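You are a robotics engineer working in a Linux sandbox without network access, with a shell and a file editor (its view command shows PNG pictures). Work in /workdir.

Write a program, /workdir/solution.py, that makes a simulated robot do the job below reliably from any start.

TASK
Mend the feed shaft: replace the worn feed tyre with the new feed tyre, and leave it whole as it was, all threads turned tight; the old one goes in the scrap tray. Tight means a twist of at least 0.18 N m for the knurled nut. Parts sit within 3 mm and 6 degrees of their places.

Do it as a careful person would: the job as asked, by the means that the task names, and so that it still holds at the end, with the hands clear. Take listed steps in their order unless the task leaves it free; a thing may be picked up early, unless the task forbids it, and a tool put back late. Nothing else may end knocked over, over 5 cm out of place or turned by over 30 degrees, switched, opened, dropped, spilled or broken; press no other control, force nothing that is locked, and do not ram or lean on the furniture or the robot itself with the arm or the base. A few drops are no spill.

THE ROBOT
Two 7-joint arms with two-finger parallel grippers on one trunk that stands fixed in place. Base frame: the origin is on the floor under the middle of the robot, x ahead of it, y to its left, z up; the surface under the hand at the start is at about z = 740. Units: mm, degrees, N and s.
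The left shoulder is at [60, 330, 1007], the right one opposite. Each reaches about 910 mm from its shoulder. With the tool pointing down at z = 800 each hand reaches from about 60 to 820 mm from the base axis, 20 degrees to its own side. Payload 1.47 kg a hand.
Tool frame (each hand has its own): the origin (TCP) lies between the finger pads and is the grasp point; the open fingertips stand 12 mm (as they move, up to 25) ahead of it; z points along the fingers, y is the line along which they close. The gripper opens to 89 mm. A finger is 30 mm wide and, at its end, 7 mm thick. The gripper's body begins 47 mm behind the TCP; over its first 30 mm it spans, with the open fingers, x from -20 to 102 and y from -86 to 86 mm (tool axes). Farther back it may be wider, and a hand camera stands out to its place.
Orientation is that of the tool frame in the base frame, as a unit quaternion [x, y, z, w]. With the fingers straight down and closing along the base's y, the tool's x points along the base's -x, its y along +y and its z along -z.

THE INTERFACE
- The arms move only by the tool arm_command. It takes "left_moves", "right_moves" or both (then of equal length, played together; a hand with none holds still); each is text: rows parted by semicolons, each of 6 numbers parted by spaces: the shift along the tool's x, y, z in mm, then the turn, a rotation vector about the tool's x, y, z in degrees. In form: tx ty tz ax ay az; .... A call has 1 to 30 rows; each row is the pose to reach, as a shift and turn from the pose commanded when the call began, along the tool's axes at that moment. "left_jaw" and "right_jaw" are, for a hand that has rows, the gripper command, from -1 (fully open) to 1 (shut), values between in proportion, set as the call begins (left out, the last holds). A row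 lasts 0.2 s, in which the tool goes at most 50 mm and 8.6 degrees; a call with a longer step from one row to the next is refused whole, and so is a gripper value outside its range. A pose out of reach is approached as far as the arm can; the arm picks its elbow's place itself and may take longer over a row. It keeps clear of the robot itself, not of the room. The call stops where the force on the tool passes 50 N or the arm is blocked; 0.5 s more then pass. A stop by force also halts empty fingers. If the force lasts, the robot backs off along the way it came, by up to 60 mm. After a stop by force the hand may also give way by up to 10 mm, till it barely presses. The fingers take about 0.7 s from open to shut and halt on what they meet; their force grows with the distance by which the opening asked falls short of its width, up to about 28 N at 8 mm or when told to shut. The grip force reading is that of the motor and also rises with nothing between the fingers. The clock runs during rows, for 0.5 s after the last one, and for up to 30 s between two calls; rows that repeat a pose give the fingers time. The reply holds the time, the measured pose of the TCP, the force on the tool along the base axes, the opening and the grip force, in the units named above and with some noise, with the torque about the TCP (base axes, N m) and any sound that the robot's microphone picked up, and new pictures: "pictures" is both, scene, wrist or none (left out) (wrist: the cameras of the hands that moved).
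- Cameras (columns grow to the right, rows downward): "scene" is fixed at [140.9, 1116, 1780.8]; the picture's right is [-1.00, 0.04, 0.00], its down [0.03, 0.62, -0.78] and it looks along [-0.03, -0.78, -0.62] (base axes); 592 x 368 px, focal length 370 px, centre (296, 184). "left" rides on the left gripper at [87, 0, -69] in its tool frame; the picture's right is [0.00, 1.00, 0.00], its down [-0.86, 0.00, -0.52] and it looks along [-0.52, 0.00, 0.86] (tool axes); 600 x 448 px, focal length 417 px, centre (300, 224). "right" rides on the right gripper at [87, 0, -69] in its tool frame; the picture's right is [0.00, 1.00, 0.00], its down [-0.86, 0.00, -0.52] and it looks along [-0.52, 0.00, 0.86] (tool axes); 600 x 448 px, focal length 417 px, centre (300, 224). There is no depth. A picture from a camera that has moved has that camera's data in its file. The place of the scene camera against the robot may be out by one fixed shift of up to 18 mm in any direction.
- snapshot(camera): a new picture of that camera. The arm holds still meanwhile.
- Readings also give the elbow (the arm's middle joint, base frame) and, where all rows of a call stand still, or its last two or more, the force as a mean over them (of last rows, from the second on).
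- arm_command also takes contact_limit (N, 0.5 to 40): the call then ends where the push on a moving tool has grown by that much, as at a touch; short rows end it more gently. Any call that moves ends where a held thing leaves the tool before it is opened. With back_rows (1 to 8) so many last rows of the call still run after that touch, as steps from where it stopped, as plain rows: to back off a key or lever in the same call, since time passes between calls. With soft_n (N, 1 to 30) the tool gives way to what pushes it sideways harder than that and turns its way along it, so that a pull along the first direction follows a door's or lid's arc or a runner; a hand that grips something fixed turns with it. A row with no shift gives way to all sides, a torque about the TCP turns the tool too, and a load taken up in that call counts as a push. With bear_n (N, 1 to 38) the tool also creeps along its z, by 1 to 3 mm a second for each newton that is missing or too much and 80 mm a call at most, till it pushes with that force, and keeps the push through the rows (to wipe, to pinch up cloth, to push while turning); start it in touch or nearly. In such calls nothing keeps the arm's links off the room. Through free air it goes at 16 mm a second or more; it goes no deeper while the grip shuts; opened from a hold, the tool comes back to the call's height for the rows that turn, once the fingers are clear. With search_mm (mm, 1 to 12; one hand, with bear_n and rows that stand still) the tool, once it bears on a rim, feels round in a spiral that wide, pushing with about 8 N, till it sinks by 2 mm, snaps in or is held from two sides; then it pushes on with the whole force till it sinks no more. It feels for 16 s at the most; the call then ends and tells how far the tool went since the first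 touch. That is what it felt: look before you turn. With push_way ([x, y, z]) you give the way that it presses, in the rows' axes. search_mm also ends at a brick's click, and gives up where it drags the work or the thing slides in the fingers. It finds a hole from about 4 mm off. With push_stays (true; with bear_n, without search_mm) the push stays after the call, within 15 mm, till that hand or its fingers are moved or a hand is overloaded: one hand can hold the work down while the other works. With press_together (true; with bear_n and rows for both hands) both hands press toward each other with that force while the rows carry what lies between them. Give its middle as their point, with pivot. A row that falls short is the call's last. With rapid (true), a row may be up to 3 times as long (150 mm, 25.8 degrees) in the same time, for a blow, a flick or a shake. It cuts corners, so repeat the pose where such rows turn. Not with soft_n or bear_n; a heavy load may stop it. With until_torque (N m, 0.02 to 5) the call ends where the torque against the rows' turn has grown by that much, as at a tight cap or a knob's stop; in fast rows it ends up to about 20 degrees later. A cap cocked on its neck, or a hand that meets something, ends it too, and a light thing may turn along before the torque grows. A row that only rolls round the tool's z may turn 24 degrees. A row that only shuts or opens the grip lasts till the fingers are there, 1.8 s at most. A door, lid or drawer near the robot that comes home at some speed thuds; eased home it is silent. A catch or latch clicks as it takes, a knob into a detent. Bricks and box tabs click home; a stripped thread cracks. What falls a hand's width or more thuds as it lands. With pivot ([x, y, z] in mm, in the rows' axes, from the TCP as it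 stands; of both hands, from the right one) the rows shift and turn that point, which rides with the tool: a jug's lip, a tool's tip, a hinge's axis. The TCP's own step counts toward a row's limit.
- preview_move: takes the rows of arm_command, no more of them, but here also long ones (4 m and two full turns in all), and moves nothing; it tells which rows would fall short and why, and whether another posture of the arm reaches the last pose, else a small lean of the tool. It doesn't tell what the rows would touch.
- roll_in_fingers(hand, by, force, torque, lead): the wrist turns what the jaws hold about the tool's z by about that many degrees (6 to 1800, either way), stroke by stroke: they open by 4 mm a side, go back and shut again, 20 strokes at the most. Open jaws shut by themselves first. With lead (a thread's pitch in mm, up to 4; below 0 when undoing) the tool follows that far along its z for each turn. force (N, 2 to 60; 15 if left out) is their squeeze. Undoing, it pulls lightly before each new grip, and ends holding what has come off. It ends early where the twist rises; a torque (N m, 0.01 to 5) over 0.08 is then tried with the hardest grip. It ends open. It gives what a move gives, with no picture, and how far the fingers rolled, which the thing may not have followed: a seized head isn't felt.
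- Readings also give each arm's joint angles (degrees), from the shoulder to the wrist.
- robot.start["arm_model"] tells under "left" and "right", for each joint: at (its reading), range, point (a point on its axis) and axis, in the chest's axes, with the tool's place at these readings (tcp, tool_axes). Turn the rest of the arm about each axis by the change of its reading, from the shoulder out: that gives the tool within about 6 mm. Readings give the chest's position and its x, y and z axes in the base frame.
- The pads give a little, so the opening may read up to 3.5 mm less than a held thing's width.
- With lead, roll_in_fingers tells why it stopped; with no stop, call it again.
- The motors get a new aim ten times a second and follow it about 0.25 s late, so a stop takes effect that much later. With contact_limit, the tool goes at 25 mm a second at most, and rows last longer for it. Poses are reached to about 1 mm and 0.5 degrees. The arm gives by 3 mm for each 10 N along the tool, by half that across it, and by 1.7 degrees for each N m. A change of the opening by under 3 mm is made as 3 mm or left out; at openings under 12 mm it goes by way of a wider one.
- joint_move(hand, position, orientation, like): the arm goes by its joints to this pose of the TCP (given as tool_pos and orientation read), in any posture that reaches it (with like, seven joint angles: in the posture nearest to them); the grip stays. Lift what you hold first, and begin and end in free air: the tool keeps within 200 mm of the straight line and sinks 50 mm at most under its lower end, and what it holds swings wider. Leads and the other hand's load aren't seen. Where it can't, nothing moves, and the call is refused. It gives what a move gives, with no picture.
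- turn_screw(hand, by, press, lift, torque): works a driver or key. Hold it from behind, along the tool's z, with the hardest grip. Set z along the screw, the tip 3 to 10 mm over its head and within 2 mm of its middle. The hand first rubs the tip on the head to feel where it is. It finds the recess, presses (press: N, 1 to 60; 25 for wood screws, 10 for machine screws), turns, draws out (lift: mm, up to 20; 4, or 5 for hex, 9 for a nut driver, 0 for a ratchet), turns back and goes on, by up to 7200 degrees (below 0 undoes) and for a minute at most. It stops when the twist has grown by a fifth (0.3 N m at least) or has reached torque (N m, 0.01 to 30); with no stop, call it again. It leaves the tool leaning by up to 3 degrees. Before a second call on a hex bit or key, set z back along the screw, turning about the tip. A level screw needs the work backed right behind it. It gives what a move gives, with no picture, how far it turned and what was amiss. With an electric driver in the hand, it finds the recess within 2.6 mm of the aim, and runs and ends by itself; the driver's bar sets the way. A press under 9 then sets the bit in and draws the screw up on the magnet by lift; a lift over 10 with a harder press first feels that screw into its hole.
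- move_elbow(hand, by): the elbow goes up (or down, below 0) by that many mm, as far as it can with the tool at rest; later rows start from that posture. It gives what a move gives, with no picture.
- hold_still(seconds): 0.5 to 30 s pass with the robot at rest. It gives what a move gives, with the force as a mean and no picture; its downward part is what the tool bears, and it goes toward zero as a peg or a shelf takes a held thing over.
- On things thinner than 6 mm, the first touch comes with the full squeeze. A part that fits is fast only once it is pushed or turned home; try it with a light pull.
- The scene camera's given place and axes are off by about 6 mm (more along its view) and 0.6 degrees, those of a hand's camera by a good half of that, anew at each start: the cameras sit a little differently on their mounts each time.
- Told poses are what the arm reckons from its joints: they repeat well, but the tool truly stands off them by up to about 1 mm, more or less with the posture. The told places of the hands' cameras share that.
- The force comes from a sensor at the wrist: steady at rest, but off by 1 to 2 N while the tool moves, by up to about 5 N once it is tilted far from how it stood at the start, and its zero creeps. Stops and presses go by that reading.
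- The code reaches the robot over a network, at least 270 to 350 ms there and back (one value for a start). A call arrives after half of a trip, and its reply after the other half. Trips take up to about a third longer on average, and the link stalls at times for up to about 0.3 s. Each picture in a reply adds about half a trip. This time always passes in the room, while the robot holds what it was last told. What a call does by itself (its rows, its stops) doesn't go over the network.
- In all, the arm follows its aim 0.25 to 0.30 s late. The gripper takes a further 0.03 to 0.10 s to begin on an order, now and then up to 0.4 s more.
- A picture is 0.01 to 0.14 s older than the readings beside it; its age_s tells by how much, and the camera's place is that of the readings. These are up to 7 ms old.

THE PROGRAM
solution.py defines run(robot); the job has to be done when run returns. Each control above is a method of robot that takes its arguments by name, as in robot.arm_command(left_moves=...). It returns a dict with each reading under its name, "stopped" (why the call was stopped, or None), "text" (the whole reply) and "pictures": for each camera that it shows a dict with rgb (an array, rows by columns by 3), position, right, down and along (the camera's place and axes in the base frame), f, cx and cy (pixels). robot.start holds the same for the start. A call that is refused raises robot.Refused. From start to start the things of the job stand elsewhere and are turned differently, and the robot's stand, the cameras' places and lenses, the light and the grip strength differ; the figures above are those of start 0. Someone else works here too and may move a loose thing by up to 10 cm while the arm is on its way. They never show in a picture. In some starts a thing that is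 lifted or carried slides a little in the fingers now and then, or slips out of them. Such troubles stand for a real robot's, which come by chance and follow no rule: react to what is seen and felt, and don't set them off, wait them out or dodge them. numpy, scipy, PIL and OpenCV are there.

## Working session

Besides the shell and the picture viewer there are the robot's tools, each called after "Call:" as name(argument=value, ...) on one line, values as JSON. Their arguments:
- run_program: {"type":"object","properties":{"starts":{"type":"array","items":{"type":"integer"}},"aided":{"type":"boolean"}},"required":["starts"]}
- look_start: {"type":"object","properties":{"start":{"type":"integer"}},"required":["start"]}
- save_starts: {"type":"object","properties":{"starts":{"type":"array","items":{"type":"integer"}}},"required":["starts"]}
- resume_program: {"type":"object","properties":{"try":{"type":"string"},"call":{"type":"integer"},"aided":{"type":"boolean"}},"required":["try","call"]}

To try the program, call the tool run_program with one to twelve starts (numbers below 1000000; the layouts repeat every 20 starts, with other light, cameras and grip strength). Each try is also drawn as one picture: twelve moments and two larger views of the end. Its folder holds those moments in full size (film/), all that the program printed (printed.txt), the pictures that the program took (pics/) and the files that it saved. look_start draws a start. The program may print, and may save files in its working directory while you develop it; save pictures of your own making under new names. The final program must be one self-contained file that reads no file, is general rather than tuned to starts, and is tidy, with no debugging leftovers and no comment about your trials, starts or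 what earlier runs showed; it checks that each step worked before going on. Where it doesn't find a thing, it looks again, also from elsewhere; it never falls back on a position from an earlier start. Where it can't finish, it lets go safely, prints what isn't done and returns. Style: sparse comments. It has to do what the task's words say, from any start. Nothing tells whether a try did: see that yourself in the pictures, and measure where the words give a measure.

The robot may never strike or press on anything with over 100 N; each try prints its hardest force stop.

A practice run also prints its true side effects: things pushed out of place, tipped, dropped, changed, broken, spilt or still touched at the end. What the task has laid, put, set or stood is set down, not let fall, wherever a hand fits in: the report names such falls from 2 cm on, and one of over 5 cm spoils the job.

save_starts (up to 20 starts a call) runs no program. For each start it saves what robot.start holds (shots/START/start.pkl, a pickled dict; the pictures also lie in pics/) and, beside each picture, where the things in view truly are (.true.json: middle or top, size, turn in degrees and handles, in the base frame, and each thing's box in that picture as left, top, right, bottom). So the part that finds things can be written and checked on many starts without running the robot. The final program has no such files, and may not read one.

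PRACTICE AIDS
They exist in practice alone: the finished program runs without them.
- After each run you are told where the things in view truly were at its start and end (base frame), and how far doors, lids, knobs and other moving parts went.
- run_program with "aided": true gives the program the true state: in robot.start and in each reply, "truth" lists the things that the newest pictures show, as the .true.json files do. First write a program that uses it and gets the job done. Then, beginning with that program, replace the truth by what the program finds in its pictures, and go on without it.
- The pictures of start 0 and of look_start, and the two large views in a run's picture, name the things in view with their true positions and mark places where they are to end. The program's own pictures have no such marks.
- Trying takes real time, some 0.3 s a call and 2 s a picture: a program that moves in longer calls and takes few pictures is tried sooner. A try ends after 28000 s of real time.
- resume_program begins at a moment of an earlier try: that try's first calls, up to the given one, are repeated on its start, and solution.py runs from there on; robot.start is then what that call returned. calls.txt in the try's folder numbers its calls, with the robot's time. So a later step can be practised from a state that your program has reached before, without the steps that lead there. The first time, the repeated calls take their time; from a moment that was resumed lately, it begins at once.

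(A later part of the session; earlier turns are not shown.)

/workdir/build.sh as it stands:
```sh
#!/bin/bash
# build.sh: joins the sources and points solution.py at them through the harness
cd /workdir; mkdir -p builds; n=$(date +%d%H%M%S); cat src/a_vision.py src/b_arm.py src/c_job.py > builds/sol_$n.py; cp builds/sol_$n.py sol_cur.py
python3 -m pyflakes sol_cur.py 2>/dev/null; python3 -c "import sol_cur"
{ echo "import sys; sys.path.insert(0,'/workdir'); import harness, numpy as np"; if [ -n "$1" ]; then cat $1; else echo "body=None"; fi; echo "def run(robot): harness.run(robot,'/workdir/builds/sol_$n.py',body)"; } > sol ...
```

```bash
cd /workdir && cat src/c_job.py
```

```text
class Job:
    def __init__(self, robot):
        self.robot = robot
        self.right, self.left = Arm(robot, "right"), Arm(robot, "left")
        self.stack = [WORN, SPACER, DISC, BUSH, NUT]
        self.loose = {}
        self.holder = self.tray = None
        self.cells = grid(np.arange(200.0, 900, 5), np.arange(-600.0, 600, 5), [TABLE])
        self.bare = np.zeros(len(self.cells), bool)

    # ---- finding things

    def use(self, arm):
        (self.left if arm is self.right else self.right).park()
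        if self.holder is not None and not arm.calibrated:
            self.calibrate(arm)
        return arm

    def look_from(self, arm, aim, width=None):
        path = [arm.aim.at_height(CRUISE)] * bool(arm.aim.p[2] < CRUISE - 5)
        arm.move(*path, aim, step=45.0, width=width)
        return arm.look()

    def sweep(self, near):
        """Views of the whole table from high up, nearest first."""
        spots = [np.array([x, y]) for x in (300.0, 470.0) for y in (-420.0, -220.0, -20.0, 180.0, 400.0)]
        spots.sort(key=lambda spot: (spot[1] > 300) != (near[1] > 300) or apart(spot + [120, 0], near) / 1e4)
        for spot in spots:
            arm = self.use(self.left if spot[1] > 300 else self.right)
            aim = arm.over(spot, TABLE + 290)
            yield self.look_from(arm, aim._replace(yaw=arm.sign * max(0.0, arm.sign * aim.yaw - 10)), 88.8)

    def search(self, name, finder, views, near):
        for view in chain(views, self.sweep(near)):
            found = finder(view)
            if found is not None:
                return found
        raise GiveUp(f"the {name} is nowhere to be seen")

    def map_table(self, view):
        seen = view.sees(self.cells, 6.0)
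        self.bare[seen] |= view.sample(view.mask("table"), view.project(self.cells[seen])[:, None])[:, 0] > 0.9

    def find_holder(self, view):
        def plausible(pose):
            if self.holder is not None:
                return apart(pose.p, self.holder.p) < 130
            return DISC.coloured(view, Frame(np.array([*pose.p[:2], DISC.seat]))) > 0.25

        return find_block(holder_body(self.stack, True), view, "slate", plausible)

    def find_tray(self, view):
        return find_block(TRAY, view, "red")

    def survey(self):
        views, ahead = [self.right.first_view, self.left.first_view], np.array([550.0, 0.0])
        for view in views:
            self.map_table(view)
        self.holder = self.search("shaft holder", self.find_holder, views, ahead)
        self.tray = self.search("scrap tray", self.find_tray, views, self.holder.p)
        self.loose[NEW] = self.search(NEW.name, lambda view: find_part(NEW, view), views[::-1], self.holder.p)
        self.use(self.right)

    def calibrate(self, arm):
        """Fits the camera's mount to views of the holder from several sides."""
        if arm is self.right:
            self.visit_holder(rough=True)
            top = arm.over(self.holder.p, reach=720.0)
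            aims = [top._replace(yaw=top.yaw - 130), top._replace(yaw=top.yaw - 65).shifted(40 * UP),
                    aim_for(top.at_height(SHAFT_TOP + 5).p, [0, 0, 60], top.yaw, 30), top]
        else:
            way = unit(self.holder.p[:2] - arm.shoulder)
            top = arm.over(self.holder.p[:2] - 50 * way, reach=600.0)
            aims = [top._replace(yaw=top.yaw - 20), arm.over(top.p[:2] - 70 * way, CRUISE + 70)]
        views = [self.look_from(arm, aim, 88.8) for aim in aims]
        body, pose = holder_body(self.stack, True), self.holder
        slack = (6, 6, 0.7, 0, 0, 3) if arm is self.right else (0.5, 0.5, 0.5, 0, 0, 0.5)
        pose = refine(body, views, pose, slack, windows=(14, 12, 10, 8, 6, 5, 4, 3, 2, 2, 2), mount=arm.mount)
        matches = [edge_match(body, view, pose)[0] for view in views]
        note("calibration", arm.side, arm.mount, pose.p, matches)
        if min(matches) < 0.55:
            arm.mount[:] = 0
            raise Setback(f"the {arm.side} camera's views of the holder don't agree")
        arm.calibrated = True
        if arm is self.right:
            self.holder = pose
        for view in views:
            self.map_table(view)

    def track_holder(self, view):
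        """Updates the holder's pose from a close view; tells whether it is about where it was."""
        body = holder_body(self.stack)
        poses = [Frame(self.holder.p, turn(UP * a) @ self.holder.R) for a in span(9, 3)]
        pose = best_match(body, view, poses, grid(span(6, 1), span(6, 1), [0]))[0][1]
        pose = refine(body, [view], pose, (3, 3, 0, 0, 0, 3), windows=(3, 2, 2))
        match = edge_match(body, view, pose)[0]
        note("holder", pose.p, bearing(pose.R[:, 0]), match)
        if match > 0.6:
            self.holder = pose
        return match > 0.6

    def visit_holder(self, rough=False):
        """Brings the open right hand over the shaft and returns its view."""
        arm = self.right
        for _ in range(4):
            view = self.look_from(arm, arm.over(self.holder.p, CRUISE + 40 * rough, 720.0), 60.0)
            if not rough and self.track_holder(view):
                return view
            before = self.holder
            self.holder = self.search("shaft holder", self.find_holder, [view], before.p)
            self.use(arm) if arm.calibrated else None
            if rough and apart(before.p, self.holder.p) < 25:
                return view
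        raise Setback("the shaft holder isn't seen clearly")

    def locate(self, part, arm=None):
        """Looks at a loose part from above, searching if need be. Returns the arm that looked and its view."""
        for _ in range(3):
            expected = self.loose.get(part)
            near = expected.p if expected else self.holder.p
            used = self.use(arm or (self.right if apart(near, self.right.shoulder) < 790 else self.left))
            view = self.look_from(used, used.over(near), 70.0)
            self.loose[part] = pose = find_part(part, view, expected)
            if pose is None:
                del self.loose[part]
                self.loose[part] = self.search(part.name, lambda view: find_part(part, view), [], near)
            elif apart(pose.p, near) < 40:
                note("located", part.name, pose.p, pose.lean, likeness(part, view, pose))
                return used, view
        raise Setback(f"the {part.name} isn't seen clearly")

    # ---- room to move

    def clearance(self, points, but=None):
        """How far the points stay from the holder, the tray and the loose parts."""
        def block(pose, half):
            return (abs(pose.into(points)[:, :2]) - half[:2]).max(1)

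        def post(pose, radius):
            return np.linalg.norm((points - pose.p)[:, :2], axis=1) - radius

        things = [(block(self.holder, PLATE), TABLE + PLATE[2]), (post(self.holder, 23), SHAFT_TOP),
                  (abs(block(self.tray, TRAY.block) + 3.5) - 3.5, TABLE + TRAY.block[2])]
        things += [(post(pose, np.hypot(part.radius, part.height / 2 * (pose.lean > 10))), pose.p[2] + part.depth(pose.R))
                   for part, pose in self.loose.items() if part is not but]
        return min(np.maximum(side, points[:, 2] - top).min() for side, top in things)

    def fits(self, aim, width, but=None):
        return self.clearance(aim.frame.out(hand_hull(width)), but) > 4

    def free_spots(self, arm, part, near):
        """Places on the bare table with room for a part and the fingers, best first."""
        shape = (len(np.unique(self.cells[:, 0])), -1)
        bare = cv2.morphologyEx(self.bare.reshape(shape).astype(np.uint8), cv2.MORPH_CLOSE, np.ones((2, 2), np.uint8))
        room = 5 * cv2.distanceTransform(np.pad(bare, 1), cv2.DIST_L2, 5)[1:-1, 1:-1].ravel()

        def distance(point):
            return np.linalg.norm(self.cells[:, :2] - point[:2], axis=1)

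        good = (room > 35) & (distance(self.holder.p) > 115) & (distance(self.tray.p) > 120)
        good &= self.cells[:, 0] < self.holder.p[0] + 30
        for reacher in {arm, self.right}:
            good &= (distance(reacher.shoulder) > 310) & (distance(reacher.shoulder) < 650)
        for other, pose in self.loose.items():
            if other is not part:
                good &= distance(pose.p) > 75
        cost = distance(near) - 2 * np.minimum(room, 70)
        for _ in range(12):
            if not good.any():
                break
            spot = self.cells[good][cost[good].argmin()]
            good &= distance(spot) > 35
            yield spot

    def yaws(self, arm, point):
        easy = arm.yaw_at(point)
        return [easy + arm.sign * off for off in (0, -15, 20, 40, 60, 80, 105, 130)]

    # ---- holding parts

    @staticmethod
    def hold_point(part, tilt):
        """Where a standing part's middle goes in the tool frame."""
        tip = finger_reach(part.width)
        lowest = np.array([15.0 if tilt else 0.0, 0.0, tip])
        up = Aim(UP, 0.0, tilt).R[2]
        across = np.cross([0, 1, 0], up) * -7.8 * bool(tilt)
        return lowest + up * (part.height / 2 - part.spare) - across

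    def close_on(self, arm, part, pose):
        """Grips a part that rests at the pose, and notes how it sits in the hand."""
        arm.jaw(0.0)
        if abs(arm.width - part.width) > 2.5:
            raise Setback(f"the fingers missed the {part.name}")
        view = arm.look()
        body = Body(part.solids, part.circles[2:], covers=[(4.2, 0, SHAFT_TOP - part.seat)]) if part in self.stack else part
        pose = refine(body, [view], pose, (0.2 if arm.aim.tilt else 1.5, 1.5, 0, 0, 0, 0), turn(UP * arm.aim.yaw), (5, 3, 2, 2))
        arm.held, arm.grip = part, arm.tool.holds(pose)
        arm.grip_bias = None
        if part not in self.stack:
            seen, match = find_in_hand(part, view, arm.grip)
            note("gripped", part.name, arm.grip.p, seen.p, turn_of(seen.R @ arm.grip.R.T), match)
            if match < 0.35 or np.linalg.norm(seen.p - arm.grip.p) > 3:
                arm.held = None
                raise Setback(f"the {part.name} doesn't sit in the fingers as it should")
            arm.grip_bias = seen.holds(arm.grip)
        self.loose.pop(part, None)

    def regard(self, arm, view):
        """Follows a slide of the held part."""
        seen, match = find_in_hand(arm.held, view, arm.grip)
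        grip = seen.carry(arm.grip_bias) if arm.grip_bias else seen
        note("in hand", arm.held.name, grip.p, grip.p - arm.grip.p, turn_of(grip.R @ arm.grip.R.T), match)
        if match > 0.35:
            arm.grip = grip
        return match > 0.35

    def pick(self, arm, part, view, plan):
        """Takes a loose part. plan gives the aim for its pose."""
        pose, width = self.loose[part], part.width + 20
        aim = plan(pose)
        arm.move(aim.at_height(CRUISE), aim.shifted((part.depth(pose.R) * 2 + 22) * UP), width=width)
        close = arm.look()
        pose = fit_loose(part, [view, close], pose)
        note("close", part.name, pose.p, pose.lean, likeness(part, close, pose), likeness(part, view, pose))
        if likeness(part, close, pose) < 0.4:
            raise Setback(f"the {part.name} is no longer where it was")
        self.loose[part], aim = pose, plan(pose)
        arm.move(aim.at_height(arm.aim.p[2] - 15))
        if arm.move(aim, step=5.0, touch=4.0):
            if arm.aim.p[2] > aim.p[2] + 4:
                raise Setback(f"the fingers met something on the way to the {part.name}")
            arm.move(arm.aim.shifted(1.5 * UP))
        self.close_on(arm, part, pose)

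    def lowest_aim(self, arm, spot, yaw, tilt):
        """The aim at which the held part or the fingers touch the level of the spot."""
        R = Aim(spot, yaw, tilt).R
        tips = grid([-15, 15], [0], [finger_reach(arm.width)]) - arm.grip.p
        depth = max(arm.held.depth(R @ arm.grip.R), -(tips @ R.T)[:, 2].min())
        return aim_for(spot + depth * UP, arm.grip.p, yaw, tilt)

    def set_down(self, arm, aim, travel):
        """Carries the held part at the travel height to the aim and lets go once it bears on something."""
        part = arm.held
        arm.move(arm.aim.at_height(max(arm.aim.p[2], travel)), aim.at_height(travel), aim.shifted(16 * UP))
        if not arm.move(aim.shifted(-14 * UP), step=3.0, touch=3.0):
            raise Setback(f"nothing bears the {part.name}")
        self.loose[part] = arm.tool.carry(arm.grip)
        note("set down", part.name, self.loose[part].p, arm.aim.p[2] - aim.p[2])
        arm.release()
        arm.move(arm.aim.shifted(30 * UP), arm.aim.at_height(CRUISE))

    def parking(self, arm, part, near, tilt):
        """An aim for setting the held part down on the table."""
        for spot in self.free_spots(arm, part, near):
            if part is NEW and self.plan_pick(self.right, part, Frame(spot + part.height / 2 * UP), part.tilt, False) is None:
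                continue
            for yaw in self.yaws(arm, spot):
                aim = self.lowest_aim(arm, spot, yaw, tilt)
                if self.fits(aim, part.width + 20, part) and arm.reaches(aim.at_height(CRUISE), aim):
                    return aim
        raise Setback(f"there is no free place for the {part.name}")

    def plan_pick(self, arm, part, pose, tilt, try_reach=True):
        """A plan for taking a standing part at this tilt of the hand, or None."""
        for yaw in self.yaws(arm, pose.p):
            def plan(pose, yaw=yaw):
                return aim_for(pose.p, self.hold_point(part, tilt), yaw, tilt)

            aim = plan(pose)
            if self.fits(aim, part.width + 20, part) and (not try_reach or arm.reaches(aim.at_height(CRUISE), aim)):
                return plan
        return None

    def plan_shift(self, arm, part, pose):
        """A plan for taking a part however it rests, and the tilt at which to set it down."""
        if pose.lean < 8:
            return self.plan_pick(arm, part, pose, 0.0), 0.0
        lean, heading = pose.lean, bearing(-pose.R[:, 2])
        first, swing = min(lean, 30.0), min(lean, 75.0)
        options = [(heading, first, first - swing), (heading + 180, first - swing, first)]
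        if lean > 170:
            options = [(yaw, 30.0, -45.0) for yaw in self.yaws(arm, pose.p)]
        elif lean > 80 and not part.collar:
            options += [(yaw + 180, a, b) for yaw, a, b in options]
        options += [(heading, 0.0, 0.0), (heading + 180, 0.0, 0.0)]
        for yaw, tilt, then in options:
            def plan(pose, yaw=arm.yaw_at(pose.p, yaw), tilt=tilt, then=then):
                # The fingers' lowest corner ends just over the support, as deep round the part as it gets.
                aim = Aim(pose.p, yaw, tilt)
                corner = np.array([15.0 * np.sign(tilt), 0.0, finger_reach(part.width)])
                room = min(part.depth(pose.R), part.radius if lean > 45 else part.height / 2) - 2.0
                ahead = turn(UP * yaw)[:, 0] * (9.0 * np.sign(tilt) if lean > 45 else 15.0 * np.sign(tilt))
                return aim.shifted(-room * UP - ahead - aim.R @ corner)

            aim = plan(pose)
            if self.fits(aim, part.width + 20, part) and arm.reaches(aim.at_height(CRUISE), aim):
                return plan, then
        return None, 0.0

    def shift(self, arm, part, view):
        """Stands a part up, or brings it to where the right hand can take it."""
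        plan, then = self.plan_shift(arm, part, self.loose[part])
        if plan is None:
            arm, view = self.locate(part, self.left if arm is self.right else self.right)
            plan, then = self.plan_shift(arm, part, self.loose[part])
        if plan is None:
            raise GiveUp(f"neither hand can get at the {part.name}")
        start = self.loose[part].p
        self.pick(arm, part, view, plan)
        aim = self.parking(arm, part, start, then)
        way = np.linspace(arm.aim.p, aim.p, 20)
        past_shaft = min(apart(p, self.holder.p) for p in way) < 160
        self.set_down(arm, aim, CRUISE if past_shaft else TABLE + 95)

    def fetch(self, part):
        """Ends with the part standing in the right hand."""
        for _ in range(6):
            arm, view = self.locate(part)
            pose = self.loose[part]
            plan = arm is self.right and pose.lean < 8 and self.plan_pick(arm, part, pose, part.tilt)
            if plan:
                return self.pick(arm, part, view, plan)
            self.shift(arm, part, view)
        raise Setback(f"the {part.name} won't stand up")

    # ---- on the shaft

    def on_axis(self, z):
        return np.array([*self.holder.p[:2], z])

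    def is_on_shaft(self, part):
        self.use(self.right)
        gap = gap_on_shaft(part, self.visit_holder(), self.holder)
        self.stack = [other for other in self.stack if other is not part] + [part] * (gap is not None)
        return gap

    def surround(self, part, gap):
        """Lowers the open fingers round the top part."""
        arm = self.right
        middle = self.on_axis(part.seat + gap)
        aim = aim_for(middle, self.hold_point(part, part.tilt), arm.yaw_at(middle), part.tilt)
        near = aim.shifted((SHAFT_TOP - part.seat + part.height / 2 + 10) * UP)
        arm.move(near, width=part.width + 16)
        if not self.track_holder(arm.look()) or apart(self.holder.p, middle) > 2:
            raise Setback("the shaft holder has moved")
        arm.move(aim, step=20.0)
        return Frame(middle)

    def nut_aim(self, gap):
        return aim_for(self.on_axis(NUT.seat + gap), self.hold_point(NUT, 0.0), self.right.aim.yaw)

    def wind_back(self, wrist):
        """Turns the open hand to this wrist angle and centres it on the nut. Returns the nut's gap."""
        arm = self.right
        arm.roll(arm.wrist - wrist, 0.0, NUT.width + 12)
        view = arm.look()
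        gap = gap_on_shaft(NUT, view, self.holder) if self.track_holder(view) else None
        if gap is None:
            raise Setback("the knurled nut isn't seen on the shaft")
        arm.move(self.nut_aim(gap))
        return gap

    def unscrew(self, gap):
        """Turns the nut until a light pull lifts it."""
        arm = self.right
        self.surround(NUT, gap)
        for _ in range(12):
            gap = self.wind_back(155.0)
            if gap < 0.5:
                arm.roll(40.0, 0.1, 0.0, swing=6.0)
            sweep = arm.wrist + 155.0
            if arm.roll(sweep, PITCH * sweep / 360, 0.0, until_torque=0.25):
                raise Setback("the knurled nut turns too hard")
            if gap + PITCH * sweep / 360 > THREAD:
                rest = arm.force[2]
                arm.move(arm.aim.shifted(2.2 * UP))
                if arm.force[2] > min(rest, 0) - 2.0:
                    return Frame(arm.tool.out(self.hold_point(NUT, 0.0)))
        raise Setback("the knurled nut doesn't come off")

    def take_off(self, part, gap):
        arm = self.right
        self.close_on(arm, part, self.unscrew(gap) if part is NUT else self.surround(part, gap))
        rise = SHAFT_TOP + 14 - (arm.tool.out(arm.grip.p)[2] - part.height / 2)
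        self.stack.remove(part)
        self.loose[part] = Frame(self.on_axis(TABLE + part.height / 2) + [-60, 0, 0])
        arm.move(arm.aim.shifted(rise * UP), step=10.0)
        self.regard(arm, arm.look())

    def strip(self, part):
        """Takes a part off the shaft and stands it on the table."""
        gap = self.is_on_shaft(part)
        if gap is None:
            return self.locate(part)
        self.take_off(part, gap)
        arm = self.right
        self.set_down(arm, self.parking(arm, part, self.holder.p + [-60, -90, 0], 0.0), arm.aim.p[2])

    def in_tray(self, pose):
        return abs(self.tray.into(pose.p)[:2]).max() < 45 and pose.p[2] < TABLE + 30

    def look_at_tray(self):
        arm = self.right
        view = self.look_from(arm, arm.over(self.tray.p[:2] - [50, 0], CRUISE + 20))
        tray = self.find_tray(view)
        self.tray = tray or self.search("scrap tray", self.find_tray, [], self.tray.p)
        self.use(arm)
        return view

    def scrap(self):
        arm = self.right
        gap = self.is_on_shaft(WORN) if WORN in self.stack or WORN in self.loose else None
        if gap is None:
            self.locate(WORN)
            if self.in_tray(self.loose[WORN]):
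                return
            self.fetch(WORN)
        else:
            self.take_off(WORN, gap)
        for _ in range(3):
            floor = self.tray.p + 4 * UP
            aims = (self.lowest_aim(arm, floor, yaw, arm.aim.tilt) for yaw in self.yaws(arm, floor))
            aim = next((a for a in aims if self.fits(a, WORN.width + 14, WORN) and arm.reaches(a.at_height(CRUISE), a)), None)
            if aim is None:
                raise Setback("there is no way into the scrap tray")
            back = -70 * turn(UP * aim.yaw)[:, 0]
            arm.move(arm.aim.at_height(max(arm.aim.p[2], CRUISE - 10)), aim.shifted(back / 2).at_height(CRUISE - 10), aim.shifted(back / 2 + 50 * UP))
            view = arm.look()
            break
        self.set_down(arm, aim, aim.p[2] + 50)
        self.locate(WORN)
        if not self.in_tray(self.loose[WORN]):
            raise Setback("the worn feed tyre isn't in the scrap tray")

    def shaft_aim(self, z):
        """The aim that holds the part upright on the shaft's axis with its lower face at z."""
        arm = self.right
        axis = arm.grip.R[:, 2] * -np.sign(arm.grip.R[2, 2])
        tilt = np.degrees(np.arctan2(-axis[0], -axis[2]))
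        return aim_for(self.on_axis(z + arm.held.height / 2), arm.grip.p, arm.yaw_at(self.holder.p), tilt)

    def settle(self, aim):
        arm = self.right
        arm.move(aim, step=15.0)
        for _ in range(3):
            if apart(arm.tool.p, aim.p) < 0.35:
                break
            arm.move(aim)

    def thread_on(self, part):
        """Slides the held part down the shaft until it bears."""
        arm = self.right
        hover = self.shaft_aim(SHAFT_TOP + (14 if part.tilt else 30))
        arm.move(arm.aim.at_height(hover.p[2]), hover)
        view = arm.look()
        if not self.regard(arm, view) or not self.track_holder(view):
            raise Setback(f"the {part.name} and the shaft aren't both seen")
        if abs(self.shaft_aim(0).tilt - part.tilt) > 8 or abs(arm.grip.p - self.hold_point(part, part.tilt)).max() > 8:
            raise Setback(f"the {part.name} has slid too far in the fingers")
        self.settle(self.shaft_aim(SHAFT_TOP + 3))
        if arm.move(self.shaft_aim(SHAFT_TOP - 5), step=1.6, touch=3.0):
            note("RIM", arm.tool.carry(arm.grip).p - self.holder.p)
            arm.command(arm.rows([np.zeros(6)] * 2), bear_n=5, search_mm=3, push_way=list(-arm.tool.R[2]))
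            arm.resync()
            if arm.tool.out(arm.grip.p)[2] - part.height / 2 > SHAFT_TOP - 2.5:
                raise Setback(f"the {part.name} didn't go over the shaft")
        seat = part.seat - part.height / 2 + THREAD * (part is NUT)
        for limit in (5.0, 9.0, 14.0):
            arm.move(self.shaft_aim(seat - 4), step=5.0 if part is not NUT else 2.0, touch=limit)
            left = arm.tool.out(arm.grip.p)[2] - part.height / 2 - seat
            note("lowered", part.name, left)
            if left < 2:
                break

    def fit(self, part):
        arm = self.right
        if part in self.loose and apart(self.loose[part].p, self.holder.p) > 70 or self.is_on_shaft(part) is None:
            self.fetch(part)
            self.loose[part] = Frame(self.on_axis(TABLE + part.height / 2) + [-60, 0, 0])
            self.thread_on(part)
            arm.release()
            self.stack.append(part)
            if part is NUT:
                del self.loose[part]
                return
            gap = self.is_on_shaft(part)
            if gap is None or gap > 2:
                raise Setback(f"the {part.name} isn't on its seat")
        self.loose.pop(part, None)

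    def tighten(self):
        arm = self.right
        if arm.aim.p[2] > CRUISE - 15:
            gap = self.is_on_shaft(NUT)
            self.surround(NUT, gap)
        arm.move(self.nut_aim(THREAD))
        for _ in range(12):
            gap = self.wind_back(-155.0)
            last = gap < 1.5
            sweep = 155.0 - arm.wrist
            if arm.roll(-sweep, -PITCH * sweep / 360 - 0.3, 0.0, swing=12.0 if last else 23.0, until_torque=0.12):
                break
        arm.jaw(NUT.width + 12)
        arm.move(self.nut_aim(0.0))
        gap = self.wind_back(-60.0)
        if gap > 0.8:
            raise Setback("the knurled nut binds before it is down")
        reply = arm.read(self.robot.roll_in_fingers(hand=arm.side, by=180, lead=PITCH, torque=TIGHT))
        arm.resync()
        if "rose to the torque" not in reply["text"]:
            raise Setback("the knurled nut isn't tight")
        gap = self.is_on_shaft(NUT)
        if gap is None or gap > 0.8:
            raise Setback("the knurled nut isn't down")

    # ---- the job

    def recover(self):
        """Sets down what is held and lifts the hands clear."""
        for arm in (self.right, self.left):
            part = arm.held
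            if part:
                middle = arm.tool.out(arm.grip.p)
                if apart(middle, self.holder.p) < 5 and middle[2] - part.height / 2 < SHAFT_TOP - 3:
                    arm.release()
                else:
                    arm.move(arm.aim.at_height(max(arm.aim.p[2], CRUISE)))
                    self.set_down(arm, self.parking(arm, part, middle, arm.aim.tilt), CRUISE)
            if arm.aim.p[2] < CRUISE - 5:
                arm.jaw(min(arm.width + 14, 88.8))
                arm.move(arm.aim.at_height(CRUISE), step=20.0)

    def attempt(self, step, *args):
        for tries in range(6):
            try:
                if tries:
                    self.recover()
                return step(*args)
            except Setback as why:
                print(f"trying again: {why}")
        raise GiveUp("too many setbacks")

    def mend(self):
        self.attempt(self.survey)
        for part in (NUT, BUSH, DISC, SPACER):
            self.attempt(self.strip, part)
        self.attempt(self.scrap)
        for part in (NEW, SPACER, DISC, BUSH, NUT):
            self.attempt(self.fit, part)
        self.attempt(self.tighten)


def run(robot):
    job = Job(robot)
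    try:
        job.mend()
        print("done")
    except GiveUp as why:
        print(f"not done: {why}")
```

```bash
cd /workdir && nproc && free -g && ./build.sh && cat solution.py
```

```text
2
               total        used        free      shared  buff/cache   available
Mem:               3           0           3           0           0           3
Swap:              0           0           0
import sys; sys.path.insert(0,'/workdir'); import harness, numpy as np
body=None
def run(robot): harness.run(robot,'/workdir/builds/sol_01145351.py',body)
```

Call:
run_program(starts=[0,2,5,6], aided=true)

```text
start 0: the program ran to its end; ended at 496 s after 278 calls; force stops 0; side effects: none; picture: runs/009_start0/film.png
truly, at the start (base frame, mm): drive gear middle [605.0, 40.0, 774.0], turned -90.0 degrees; new feed tyre middle [567.0, 367.0, 752.0], turned 36.0 degrees; long spacer middle [605.0, 40.0, 831.0], turned -90.0 degrees; guide disc middle [605.0, 40.0, 850.0], turned -90.0 degrees; brass bush middle [605.0, 40.0, 864.0], turned -90.0 degrees; knurled nut middle [605.0, 40.0, 879.0], turned -90.0 degrees; worn feed tyre middle [605.0, 40.0, 806.0], turned -90.0 degrees; scrap tray inside top [677.0, -124.0, 743.0], turned -96.0 degrees; shaft holder middle [605.0, 40.0, 813.0], turned -90.0 degrees; scrap tray middle [677.0, -124.0, 754.0], turned -96.0 degrees
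truly, at the end (base frame, mm): drive gear middle [605.0, 40.0, 774.0], turned -90.0 degrees; new feed tyre middle [605.0, 40.0, 806.0], turned -7.0 degrees; long spacer middle [605.0, 40.0, 831.0], turned -90.0 degrees; guide disc middle [605.0, 40.0, 850.0], turned -89.0 degrees; brass bush middle [605.0, 40.0, 864.0], turned -89.0 degrees; knurled nut middle [605.0, 40.0, 879.0], turned 10.0 degrees; worn feed tyre middle [675.0, -122.0, 756.0], turned -106.0 degrees; scrap tray inside top [677.0, -124.0, 743.0], turned -96.0 degrees; shaft holder middle [605.0, 40.0, 813.0], turned -90.0 degrees; scrap tray middle [677.0, -124.0, 754.0], turned -96.0 degrees; leaflet middle [884.0, 102.0, 873.0], turned -94.0 degrees
-8.0]
       * holder [605.17  39.61 739.8 ] -179.97 0.87
       * gap knurled nut 1.55 0.78 0.75
 261  447.9 ( 0.9) r tighten>wind_back>move [605.0, 39.4, 899.9] F[0.1, -0.1, -0.3] Tz 0.0 w40.5 q7 -137 
 262  452.6 (13.7) r tighten>roll [604.7, 40.1, 899.2] F[-2.6, 1.6, -0.3] Tz 0.02 w27.2 q7 136 
 263  456.5 ( 4.3) r tighten>wind_back>roll [605.0, 39.1, 899.1] F[0.1, -0.3, -0.2] Tz 0.0 w40.5 q7 -137 
 264 look#71 right tighten>wind_back>look [knurled nut [605.0, 40.0, 881.0] tilt 0 yaw 65.0]
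       * holder [604.19  39.45 739.8 ] -179.92 0.94
       * gap knurled nut 1.33 0.79 0.79
 265  458.2 ( 0.9) r tighten>wind_back>move [604.2, 39.2, 900.0] F[0.1, -0.1, -0.2] Tz -0.01 w40.5 q7 -136 
 266  464.9 (23.2) r tighten>roll [604.6, 39.7, 898.6] F[0.5, 2.9, -0.1] Tz 0.01 w27.2 q7 137 
 267  468.7 ( 4.9) r tighten>wind_back>roll [604.4, 39.2, 898.4] F[0.2, 0.1, -0.2] Tz 0.0 w40.5 q7 -138 
 268 look#72 right tighten>wind_back>look [knurled nut [605.0, 40.0, 880.0] tilt 0 yaw 136.0]
       * holder [604.4   39.53 739.8 ] -179.91 0.98
       * gap knurled nut 0.53 0.81 0.79
 269  470.4 ( 0.9) r tighten>wind_back>move [604.6, 39.2, 898.8] F[0.3, 0.1, 0.0] Tz -0.01 w40.5 q7 -137 
 270  473.9 (10.9) r tighten>roll [604.5, 39.8, 898.4] F[0.0, 1.3, -0.2] Tz -0.15 w27.2 q7 -30 stopped in row 12 (right hand): the torque grew by the amount asked; the commanded pose is now the measured one
 271  475.2 ( 3.2) r tighten>jaw [604.6, 39.8, 898.5] F[0.0, 0.1, -0.2] Tz 0.0 w40.5 q7 -30 
 272  476.3 ( 0.7) r tighten>move [604.5, 39.8, 899.3] F[0.1, 0.0, -0.1] Tz 0.0 w40.5 q7 -30 
 273  477.7 ( 1.0) r tighten>wind_back>roll [603.8, 39.4, 898.7] F[0.1, 0.1, -0.2] Tz -0.01 w40.5 q7 -58 
 274 look#73 right tighten>wind_back>look [drive gear [605.0, 40.0, 774.0] tilt 0 yaw -90.0] [knurled nut [605.0, 40.0, 879.0] tilt 0 yaw 27.0]
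       * holder [604.85  39.61 739.8 ] -179.86 0.94
       * gap knurled nut -0.19 0.96 0.96
 275  479.4 ( 0.9) r tighten>wind_back>move [605.1, 39.0, 899.1] F[0.1, 0.1, -0.2] Tz -0.01 w40.5 q7 -58 
 276  491.8 (29.1) r tighten [604.5, 39.5, 898.9] F[0.1, -0.1, -0.2] Tz -0.01 w41.2 q7 -46 fingers rolled: 10.0 | strokes: 2 | stopped: the twist at the wrist rose to the torque asked for
 277  495.5 ( 2.6) r visit_holder>look_from>move [605.0, 39.1, 941.8] F[0.0, 0.1, -0.2] Tz -0.01 w60.3 q7 -133 
 278 look#74 right visit_holder>look_from>look
       * holder [604.52  39.7  739.8 ] -179.85 0.96
       * gap knurled nut 0.39 0.88 0.76
done
real 860 s, sim 496 s

start 2: the program ran to its end; ended at 289 s after 183 calls; force stops 0; side effects: fs tyre is still touched; picture: runs/009_start2/film.png
truly, at the start (base frame, mm): drive gear middle [605.0, -10.0, 774.0], turned -90.0 degrees; new feed tyre middle [609.0, 192.0, 752.0], turned 118.0 degrees; long spacer middle [605.0, -10.0, 831.0], turned -90.0 degrees; guide disc middle [605.0, -10.0, 850.0], turned -90.0 degrees; brass bush middle [605.0, -10.0, 864.0], turned -90.0 degrees; knurled nut middle [605.0, -10.0, 879.0], turned -90.0 degrees; worn feed tyre middle [605.0, -10.0, 806.0], turned -90.0 degrees; scrap tray inside top [684.0, -182.0, 743.0], turned -88.0 degrees
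truly, at the end (base frame, mm): drive gear middle [605.0, -10.0, 774.0], turned -90.0 degrees; new feed tyre middle [609.0, 192.0, 752.0], turned 117.0 degrees; long spacer middle [474.0, -154.0, 753.0], turned -97.0 degrees; guide disc middle [545.0, -185.0, 746.0], turned -104.0 degrees; brass bush middle [495.0, -45.0, 747.0], turned -87.0 degrees; knurled nut middle [534.0, -110.0, 747.0], turned 90.0 degrees; worn feed tyre middle [672.0, -176.0, 756.0], turned -92.0 degrees; scrap tray inside top [684.0, -182.0, 743.0], turned -88.0 degrees; shaft holder middle [605.0, -10.0, 813.0], turned -90.0 degrees; folder parts board middle [714.0, 420.0, 744.0], turned -86.0 degrees; leaflet middle [906.0, 53.0, 873.0], turned -86.0 degrees; scrap tray middle [684.0, -182.0, 754.0], turned -88.0 degrees; brown carton back bottom flap middle [616.0, 325.0, 345.0], turned to 0.0 degrees (shut 90.0, open 0.0)
truly, parts that move: brown carton back bottom flap turns from 90 (shut) to 0 (open) degrees: 0 at the start, 0 to 0 on the way, 0 at the end
8.26  0.55 19.32] [-0.17  7.62 -0.01] 0.84
trying again: the new feed tyre doesn't sit in the fingers as it should
 162  260.1 ( 1.4) r recover>jaw [604.3, 192.0, 770.8] F[0.3, -1.0, 0.2] Tz 0.03 w52.8 q7 -125 
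 163  262.8 ( 2.0) r recover>move [603.3, 192.4, 941.8] F[0.3, -0.8, 0.0] Tz 0.01 w52.8 q7 -132 
 164  264.5 ( 1.2) r locate>look_from>move [539.3, 124.3, 942.5] F[0.3, -0.3, -0.3] Tz 0.0 w69.6 q7 -144 
 165 look#47 right locate>look_from>look
       * located new feed tyre [610.15 192.99 752.  ] 0.0 0.94
 167  267.8 ( 1.7) r fetch>pick>move [603.6, 192.3, 817.8] F[0.3, -1.0, 0.6] Tz 0.02 w58.8 q7 -126 
 168 look#48 right fetch>pick>look
       * close new feed tyre [610.39 192.66 752.  ] 0.0 0.93 0.94
 169  269.4 ( 0.9) r fetch>pick>move [603.5, 192.7, 802.9] F[0.4, -0.9, 0.2] Tz 0.02 w58.8 q7 -126 
 170  271.6 ( 1.7) r fetch>pick>move [603.3, 191.9, 770.6] F[0.3, -0.9, 0.1] Tz 0.01 w58.8 q7 -126 
 171  273.4 ( 1.7) r pick>close_on>jaw [603.2, 191.9, 770.5] F[0.3, -1.1, 0.2] Tz 0.02 w38.8 q7 -126 
 172 look#49 right pick>close_on>look [new feed tyre [609.0, 192.0, 752.0] tilt 1 yaw 117.0]
       * gripped new feed tyre [ 2.96  1.41 19.63] [-5.95  1.42 17.29] [-0.08  7.55 -0.  ] 0.83
trying again: the new feed tyre doesn't sit in the fingers as it should
 173  275.2 ( 1.6) r recover>jaw [603.2, 191.9, 770.5] F[0.2, -0.9, 0.1] Tz 0.01 w52.8 q7 -126 
 174  277.9 ( 1.9) r recover>move [603.0, 192.8, 941.5] F[0.5, -0.9, 0.2] Tz 0.01 w52.8 q7 -131 
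 175  279.7 ( 1.3) r locate>look_from>move [538.4, 124.8, 942.3] F[0.2, -0.3, 0.0] Tz -0.01 w69.6 q7 -144 
 176 look#50 right locate>look_from>look [new feed tyre [609.0, 192.0, 752.0] tilt 0 yaw 117.0]
       * located new feed tyre [610.37 192.75 752.  ] 0.0 0.94
 178  283.0 ( 1.7) r fetch>pick>move [603.6, 192.3, 817.4] F[0.3, -1.0, 0.4] Tz 0.02 w58.8 q7 -127 
 179 look#51 right fetch>pick>look
       * close new feed tyre [610.6  192.42 752.  ] 0.0 0.89 0.94
 180  284.6 ( 0.9) r fetch>pick>move [603.9, 191.7, 801.8] F[0.4, -0.9, 0.2] Tz 0.02 w58.8 q7 -127 
 181  286.9 ( 1.6) r fetch>pick>move [603.6, 191.6, 770.2] F[0.2, -1.1, 0.1] Tz 0.04 w58.8 q7 -125 
 182  288.9 ( 2.0) r pick>close_on>jaw [603.5, 191.7, 770.6] F[0.3, -1.2, 0.1] Tz 0.04 w38.8 q7 -125 
 183 look#52 right pick>close_on>look
       * gripped new feed tyre [ 3.04  0.69 19.7 ] [-8.65  0.68 19.57] [-0.05  7.55 -0.  ] 0.84
trying again: the new feed tyre doesn't sit in the fingers as it should
not done: too many setbacks
real 441 s, sim 289 s

start 5: the program ran to its end; ended at 301 s after 181 calls; force stops 0; side effects: none; picture: runs/009_start5/film.png
truly, at the start (base frame, mm): drive gear middle [605.0, -160.0, 774.0], turned -90.0 degrees; short spacer middle [605.0, -160.0, 787.0], turned -90.0 degrees; new feed tyre middle [591.0, -26.0, 752.0], turned 38.0 degrees; long spacer middle [605.0, -160.0, 831.0], turned -90.0 degrees; guide disc middle [605.0, -160.0, 850.0], turned -90.0 degrees; brass bush middle [605.0, -160.0, 864.0], turned -90.0 degrees; knurled nut middle [605.0, -160.0, 879.0], turned -90.0 degrees; worn feed tyre middle [605.0, -160.0, 806.0], turned -90.0 degrees; scrap tray inside top [677.0, -333.0, 743.0], turned -82.0 degrees; scrap tray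 middle [677.0, -333.0, 754.0], turned -82.0 degrees; shaft holder middle [605.0, -160.0, 813.0], turned -90.0 degrees
truly, at the end (base frame, mm): drive gear middle [605.0, -160.0, 774.0], turned -90.0 degrees; short spacer middle [605.0, -161.0, 787.0], turned -90.0 degrees; new feed tyre middle [496.0, -50.0, 752.0], turned 29.0 degrees; long spacer middle [499.0, -115.0, 753.0], turned -83.0 degrees; guide disc middle [544.0, -340.0, 746.0], turned -109.0 degrees; brass bush middle [495.0, -201.0, 747.0], turned -92.0 degrees; knurled nut middle [530.0, -266.0, 747.0], turned 77.0 degrees; worn feed tyre middle [662.0, -327.0, 756.0], turned -108.0 degrees; scrap tray inside top [677.0, -333.0, 743.0], turned -82.0 degrees; shaft holder middle [605.0, -160.0, 813.0], turned -90.0 degrees; leaflet middle [879.0, -109.0, 873.0], turned -91.0 degrees; scrap tray middle [677.0, -333.0, 754.0], turned -82.0 degrees; folder parts board middle [699.0, 283.0, 744.0], turned -107.0 degrees
0 0.86 0.98
 160  271.0 ( 1.0) r fetch>pick>move [585.9, -27.0, 801.8] F[0.0, 0.1, -0.3] Tz -0.02 w58.8 q7 -82 
 161  273.3 ( 1.7) r fetch>pick>move [585.6, -26.7, 770.9] F[-0.1, 0.2, -0.1] Tz -0.02 w58.8 q7 -78 
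 162  275.2 ( 2.0) r pick>close_on>jaw [585.5, -26.7, 771.0] F[0.2, 0.0, 0.3] Tz -0.01 w37.6 q7 -78 
 163 look#46 right pick>close_on>look [new feed tyre [590.0, -29.0, 752.0] tilt 0 yaw 35.0]
       * gripped new feed tyre [ 3.51  0.63 19.92] [-9.09  0.61 17.46] [0.57 7.8  0.03] 0.85
trying again: the new feed tyre doesn't sit in the fingers as it should
 164  277.2 ( 1.6) r recover>jaw [585.5, -26.7, 771.0] F[0.3, 0.2, 0.0] Tz -0.03 w52.0 q7 -78 
 165  279.9 ( 1.9) r recover>move [585.0, -27.0, 941.7] F[0.1, 0.0, -0.2] Tz -0.02 w52.0 q7 -101 
 166  281.6 ( 1.2) r locate>look_from>move [591.6, -27.7, 942.3] F[0.0, 0.2, 0.0] Tz -0.01 w70.0 q7 -125 
 167 look#47 right locate>look_from>look
       * located new feed tyre [591.82 -28.9  752.  ] 0.0 0.97
 169  284.9 ( 1.8) r fetch>pick>move [584.8, -26.8, 816.7] F[-0.1, -0.1, 0.0] Tz 0.01 w58.8 q7 -84 
 170 look#48 right fetch>pick>look
       * close new feed tyre [592.05 -28.77 752.  ] 0.0 0.83 0.96
 171  286.5 ( 0.9) r fetch>pick>move [585.7, -27.4, 802.4] F[0.0, 0.4, 0.1] Tz -0.02 w58.8 q7 -82 
 172  288.8 ( 1.6) r fetch>pick>move [585.4, -27.7, 770.9] F[-0.1, -0.1, 0.0] Tz 0.0 w58.8 q7 -78 
 173  290.8 ( 2.1) r pick>close_on>jaw [585.6, -27.6, 771.1] F[-0.2, -0.5, 0.0] Tz 0.02 w37.6 q7 -78 
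 174 look#49 right pick>close_on>look [new feed tyre [590.0, -30.0, 752.0] tilt 0 yaw 34.0]
       * gripped new feed tyre [ 3.77 -0.11 19.85] [-6.1  -0.09 14.94] [0.69 7.82 0.04] 0.85
trying again: the new feed tyre doesn't sit in the fingers as it should
 175  292.7 ( 1.6) r recover>jaw [585.6, -27.6, 771.1] F[0.0, -0.4, -0.4] Tz 0.02 w52.0 q7 -78 
 176  295.4 ( 1.9) r recover>move [584.4, -27.9, 941.7] F[-0.1, -0.1, -0.3] Tz 0.0 w52.0 q7 -101 
 177  297.2 ( 1.3) r locate>look_from>move [591.9, -28.7, 941.4] F[0.1, 0.0, -0.4] Tz -0.01 w70.0 q7 -126 
 178 look#50 right locate>look_from>look
       * located new feed tyre [591.68 -30.   752.  ] 0.0 0.96
 180  300.8 ( 2.1) r fetch>pick>move [584.8, -29.1, 816.9] F[-0.2, -0.4, -0.4] Tz 0.02 w58.8 q7 -84 
 181 look#51 right fetch>pick>look [new feed tyre [499.0, -50.0, 752.0] tilt 0 yaw 29.0]
       * close new feed tyre [591.69 -29.99 752.  ] 0.0 0.0 0.96
trying again: the new feed tyre is no longer where it was
not done: too many setbacks
real 451 s, sim 301 s

start 6: the program ran to its end; ended at 390 s after 249 calls; force stops 0; side effects: none; picture: runs/009_start6/film.png
truly, at the start (base frame, mm): drive gear middle [605.0, -110.0, 774.0], turned -90.0 degrees; new feed tyre middle [635.0, -3.0, 752.0], turned 136.0 degrees; long spacer middle [605.0, -110.0, 831.0], turned -90.0 degrees; guide disc middle [605.0, -110.0, 850.0], turned -90.0 degrees; brass bush middle [605.0, -110.0, 864.0], turned -90.0 degrees; knurled nut middle [605.0, -110.0, 879.0], turned -90.0 degrees; worn feed tyre middle [605.0, -110.0, 806.0], turned -90.0 degrees; scrap tray inside top [687.0, -278.0, 743.0], turned -112.0 degrees; shaft holder middle [605.0, -110.0, 813.0], turned -90.0 degrees
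truly, at the end (base frame, mm): drive gear middle [605.0, -110.0, 774.0], turned -90.0 degrees; new feed tyre middle [605.0, -110.0, 806.0], turned 125.0 degrees; long spacer middle [606.0, -110.0, 884.0], turned -90.0 degrees; guide disc middle [546.0, -290.0, 746.0], turned -107.0 degrees; brass bush middle [496.0, -145.0, 747.0], turned -89.0 degrees; knurled nut middle [530.0, -217.0, 747.0], turned 63.0 degrees; worn feed tyre middle [673.0, -270.0, 756.0], turned -107.0 degrees; scrap tray inside top [687.0, -278.0, 743.0], turned -112.0 degrees; shaft holder middle [605.0, -110.0, 813.0], turned -90.0 degrees; scrap tray middle [687.0, -278.0, 754.0], turned -112.0 degrees; leaflet middle [885.0, -40.0, 873.0], turned -90.0 degrees
older>look_from>move [603.9, -108.8, 942.2] F[0.3, -0.4, -0.2] Tz 0.0 w60.3 q7 -155 
 229 look#68 right visit_holder>look_from>look
       * holder [ 604.91 -109.55  740.  ] 0.35 0.58
 230  371.2 ( 1.0) r visit_holder>look_from>move [604.1, -110.1, 942.2] F[0.1, -0.1, -0.1] Tz 0.01 w60.3 q7 -155 
 231 look#69 right visit_holder>look_from>look
       * holder [ 604.94 -109.39  740.  ] 0.31 0.59
 232  373.2 ( 1.0) r visit_holder>look_from>move [603.9, -109.0, 942.2] F[0.2, -0.2, -0.1] Tz 0.0 w60.3 q7 -155 
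 233 look#70 right visit_holder>look_from>look
       * holder [ 604.86 -109.39  740.  ] 0.35 0.58
trying again: the shaft holder isn't seen clearly
 234  375.1 ( 1.0) r visit_holder>look_from>move [604.1, -109.4, 942.1] F[-0.1, 0.4, -0.1] Tz 0.0 w60.3 q7 -155 
 235 look#71 right visit_holder>look_from>look
       * holder [ 605.03 -109.19  740.  ] 0.35 0.57
 236  377.1 ( 1.1) r visit_holder>look_from>move [604.0, -109.6, 941.9] F[0.3, -0.4, -0.3] Tz 0.0 w60.3 q7 -155 
 237 look#72 right visit_holder>look_from>look
       * holder [ 605.02 -109.22  740.  ] 0.31 0.58
 238  379.1 ( 1.0) r visit_holder>look_from>move [604.0, -109.6, 941.9] F[0.2, -0.3, 0.0] Tz 0.0 w60.3 q7 -155 
 239 look#73 right visit_holder>look_from>look
       * holder [ 604.93 -109.21  740.  ] 0.32 0.58
 240  381.0 ( 1.1) r visit_holder>look_from>move [604.0, -109.6, 941.9] F[0.1, -0.1, 0.2] Tz 0.0 w60.3 q7 -155 
 241 look#74 right visit_holder>look_from>look
       * holder [ 604.94 -109.23  740.  ] 0.33 0.58
trying again: the shaft holder isn't seen clearly
 242  383.1 ( 1.1) r visit_holder>look_from>move [604.0, -109.5, 941.9] F[0.0, -0.3, 0.0] Tz 0.0 w60.3 q7 -155 
 243 look#75 right visit_holder>look_from>look
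       * holder [ 604.93 -109.27  740.  ] 0.33 0.59
 244  384.9 ( 1.0) r visit_holder>look_from>move [604.0, -109.5, 941.9] F[0.3, -0.2, 0.0] Tz 0.0 w60.3 q7 -155 
 245 look#76 right visit_holder>look_from>look
       * holder [ 604.94 -109.26  740.  ] 0.33 0.58
 246  387.1 ( 1.1) r visit_holder>look_from>move [602.6, -108.8, 942.0] F[0.3, -0.1, -0.4] Tz 0.0 w60.3 q7 -154 
 247 look#77 right visit_holder>look_from>look
       * holder [ 605.05 -109.59  740.  ] 0.33 0.59
 248  389.2 ( 1.1) r visit_holder>look_from>move [603.8, -109.6, 942.2] F[0.4, -0.2, 0.1] Tz 0.0 w60.3 q7 -155 
 249 look#78 right visit_holder>look_from>look
       * holder [ 604.95 -109.45  740.  ] 0.28 0.58
trying again: the shaft holder isn't seen clearly
not done: too many setbacks
real 609 s, sim 389 s
```

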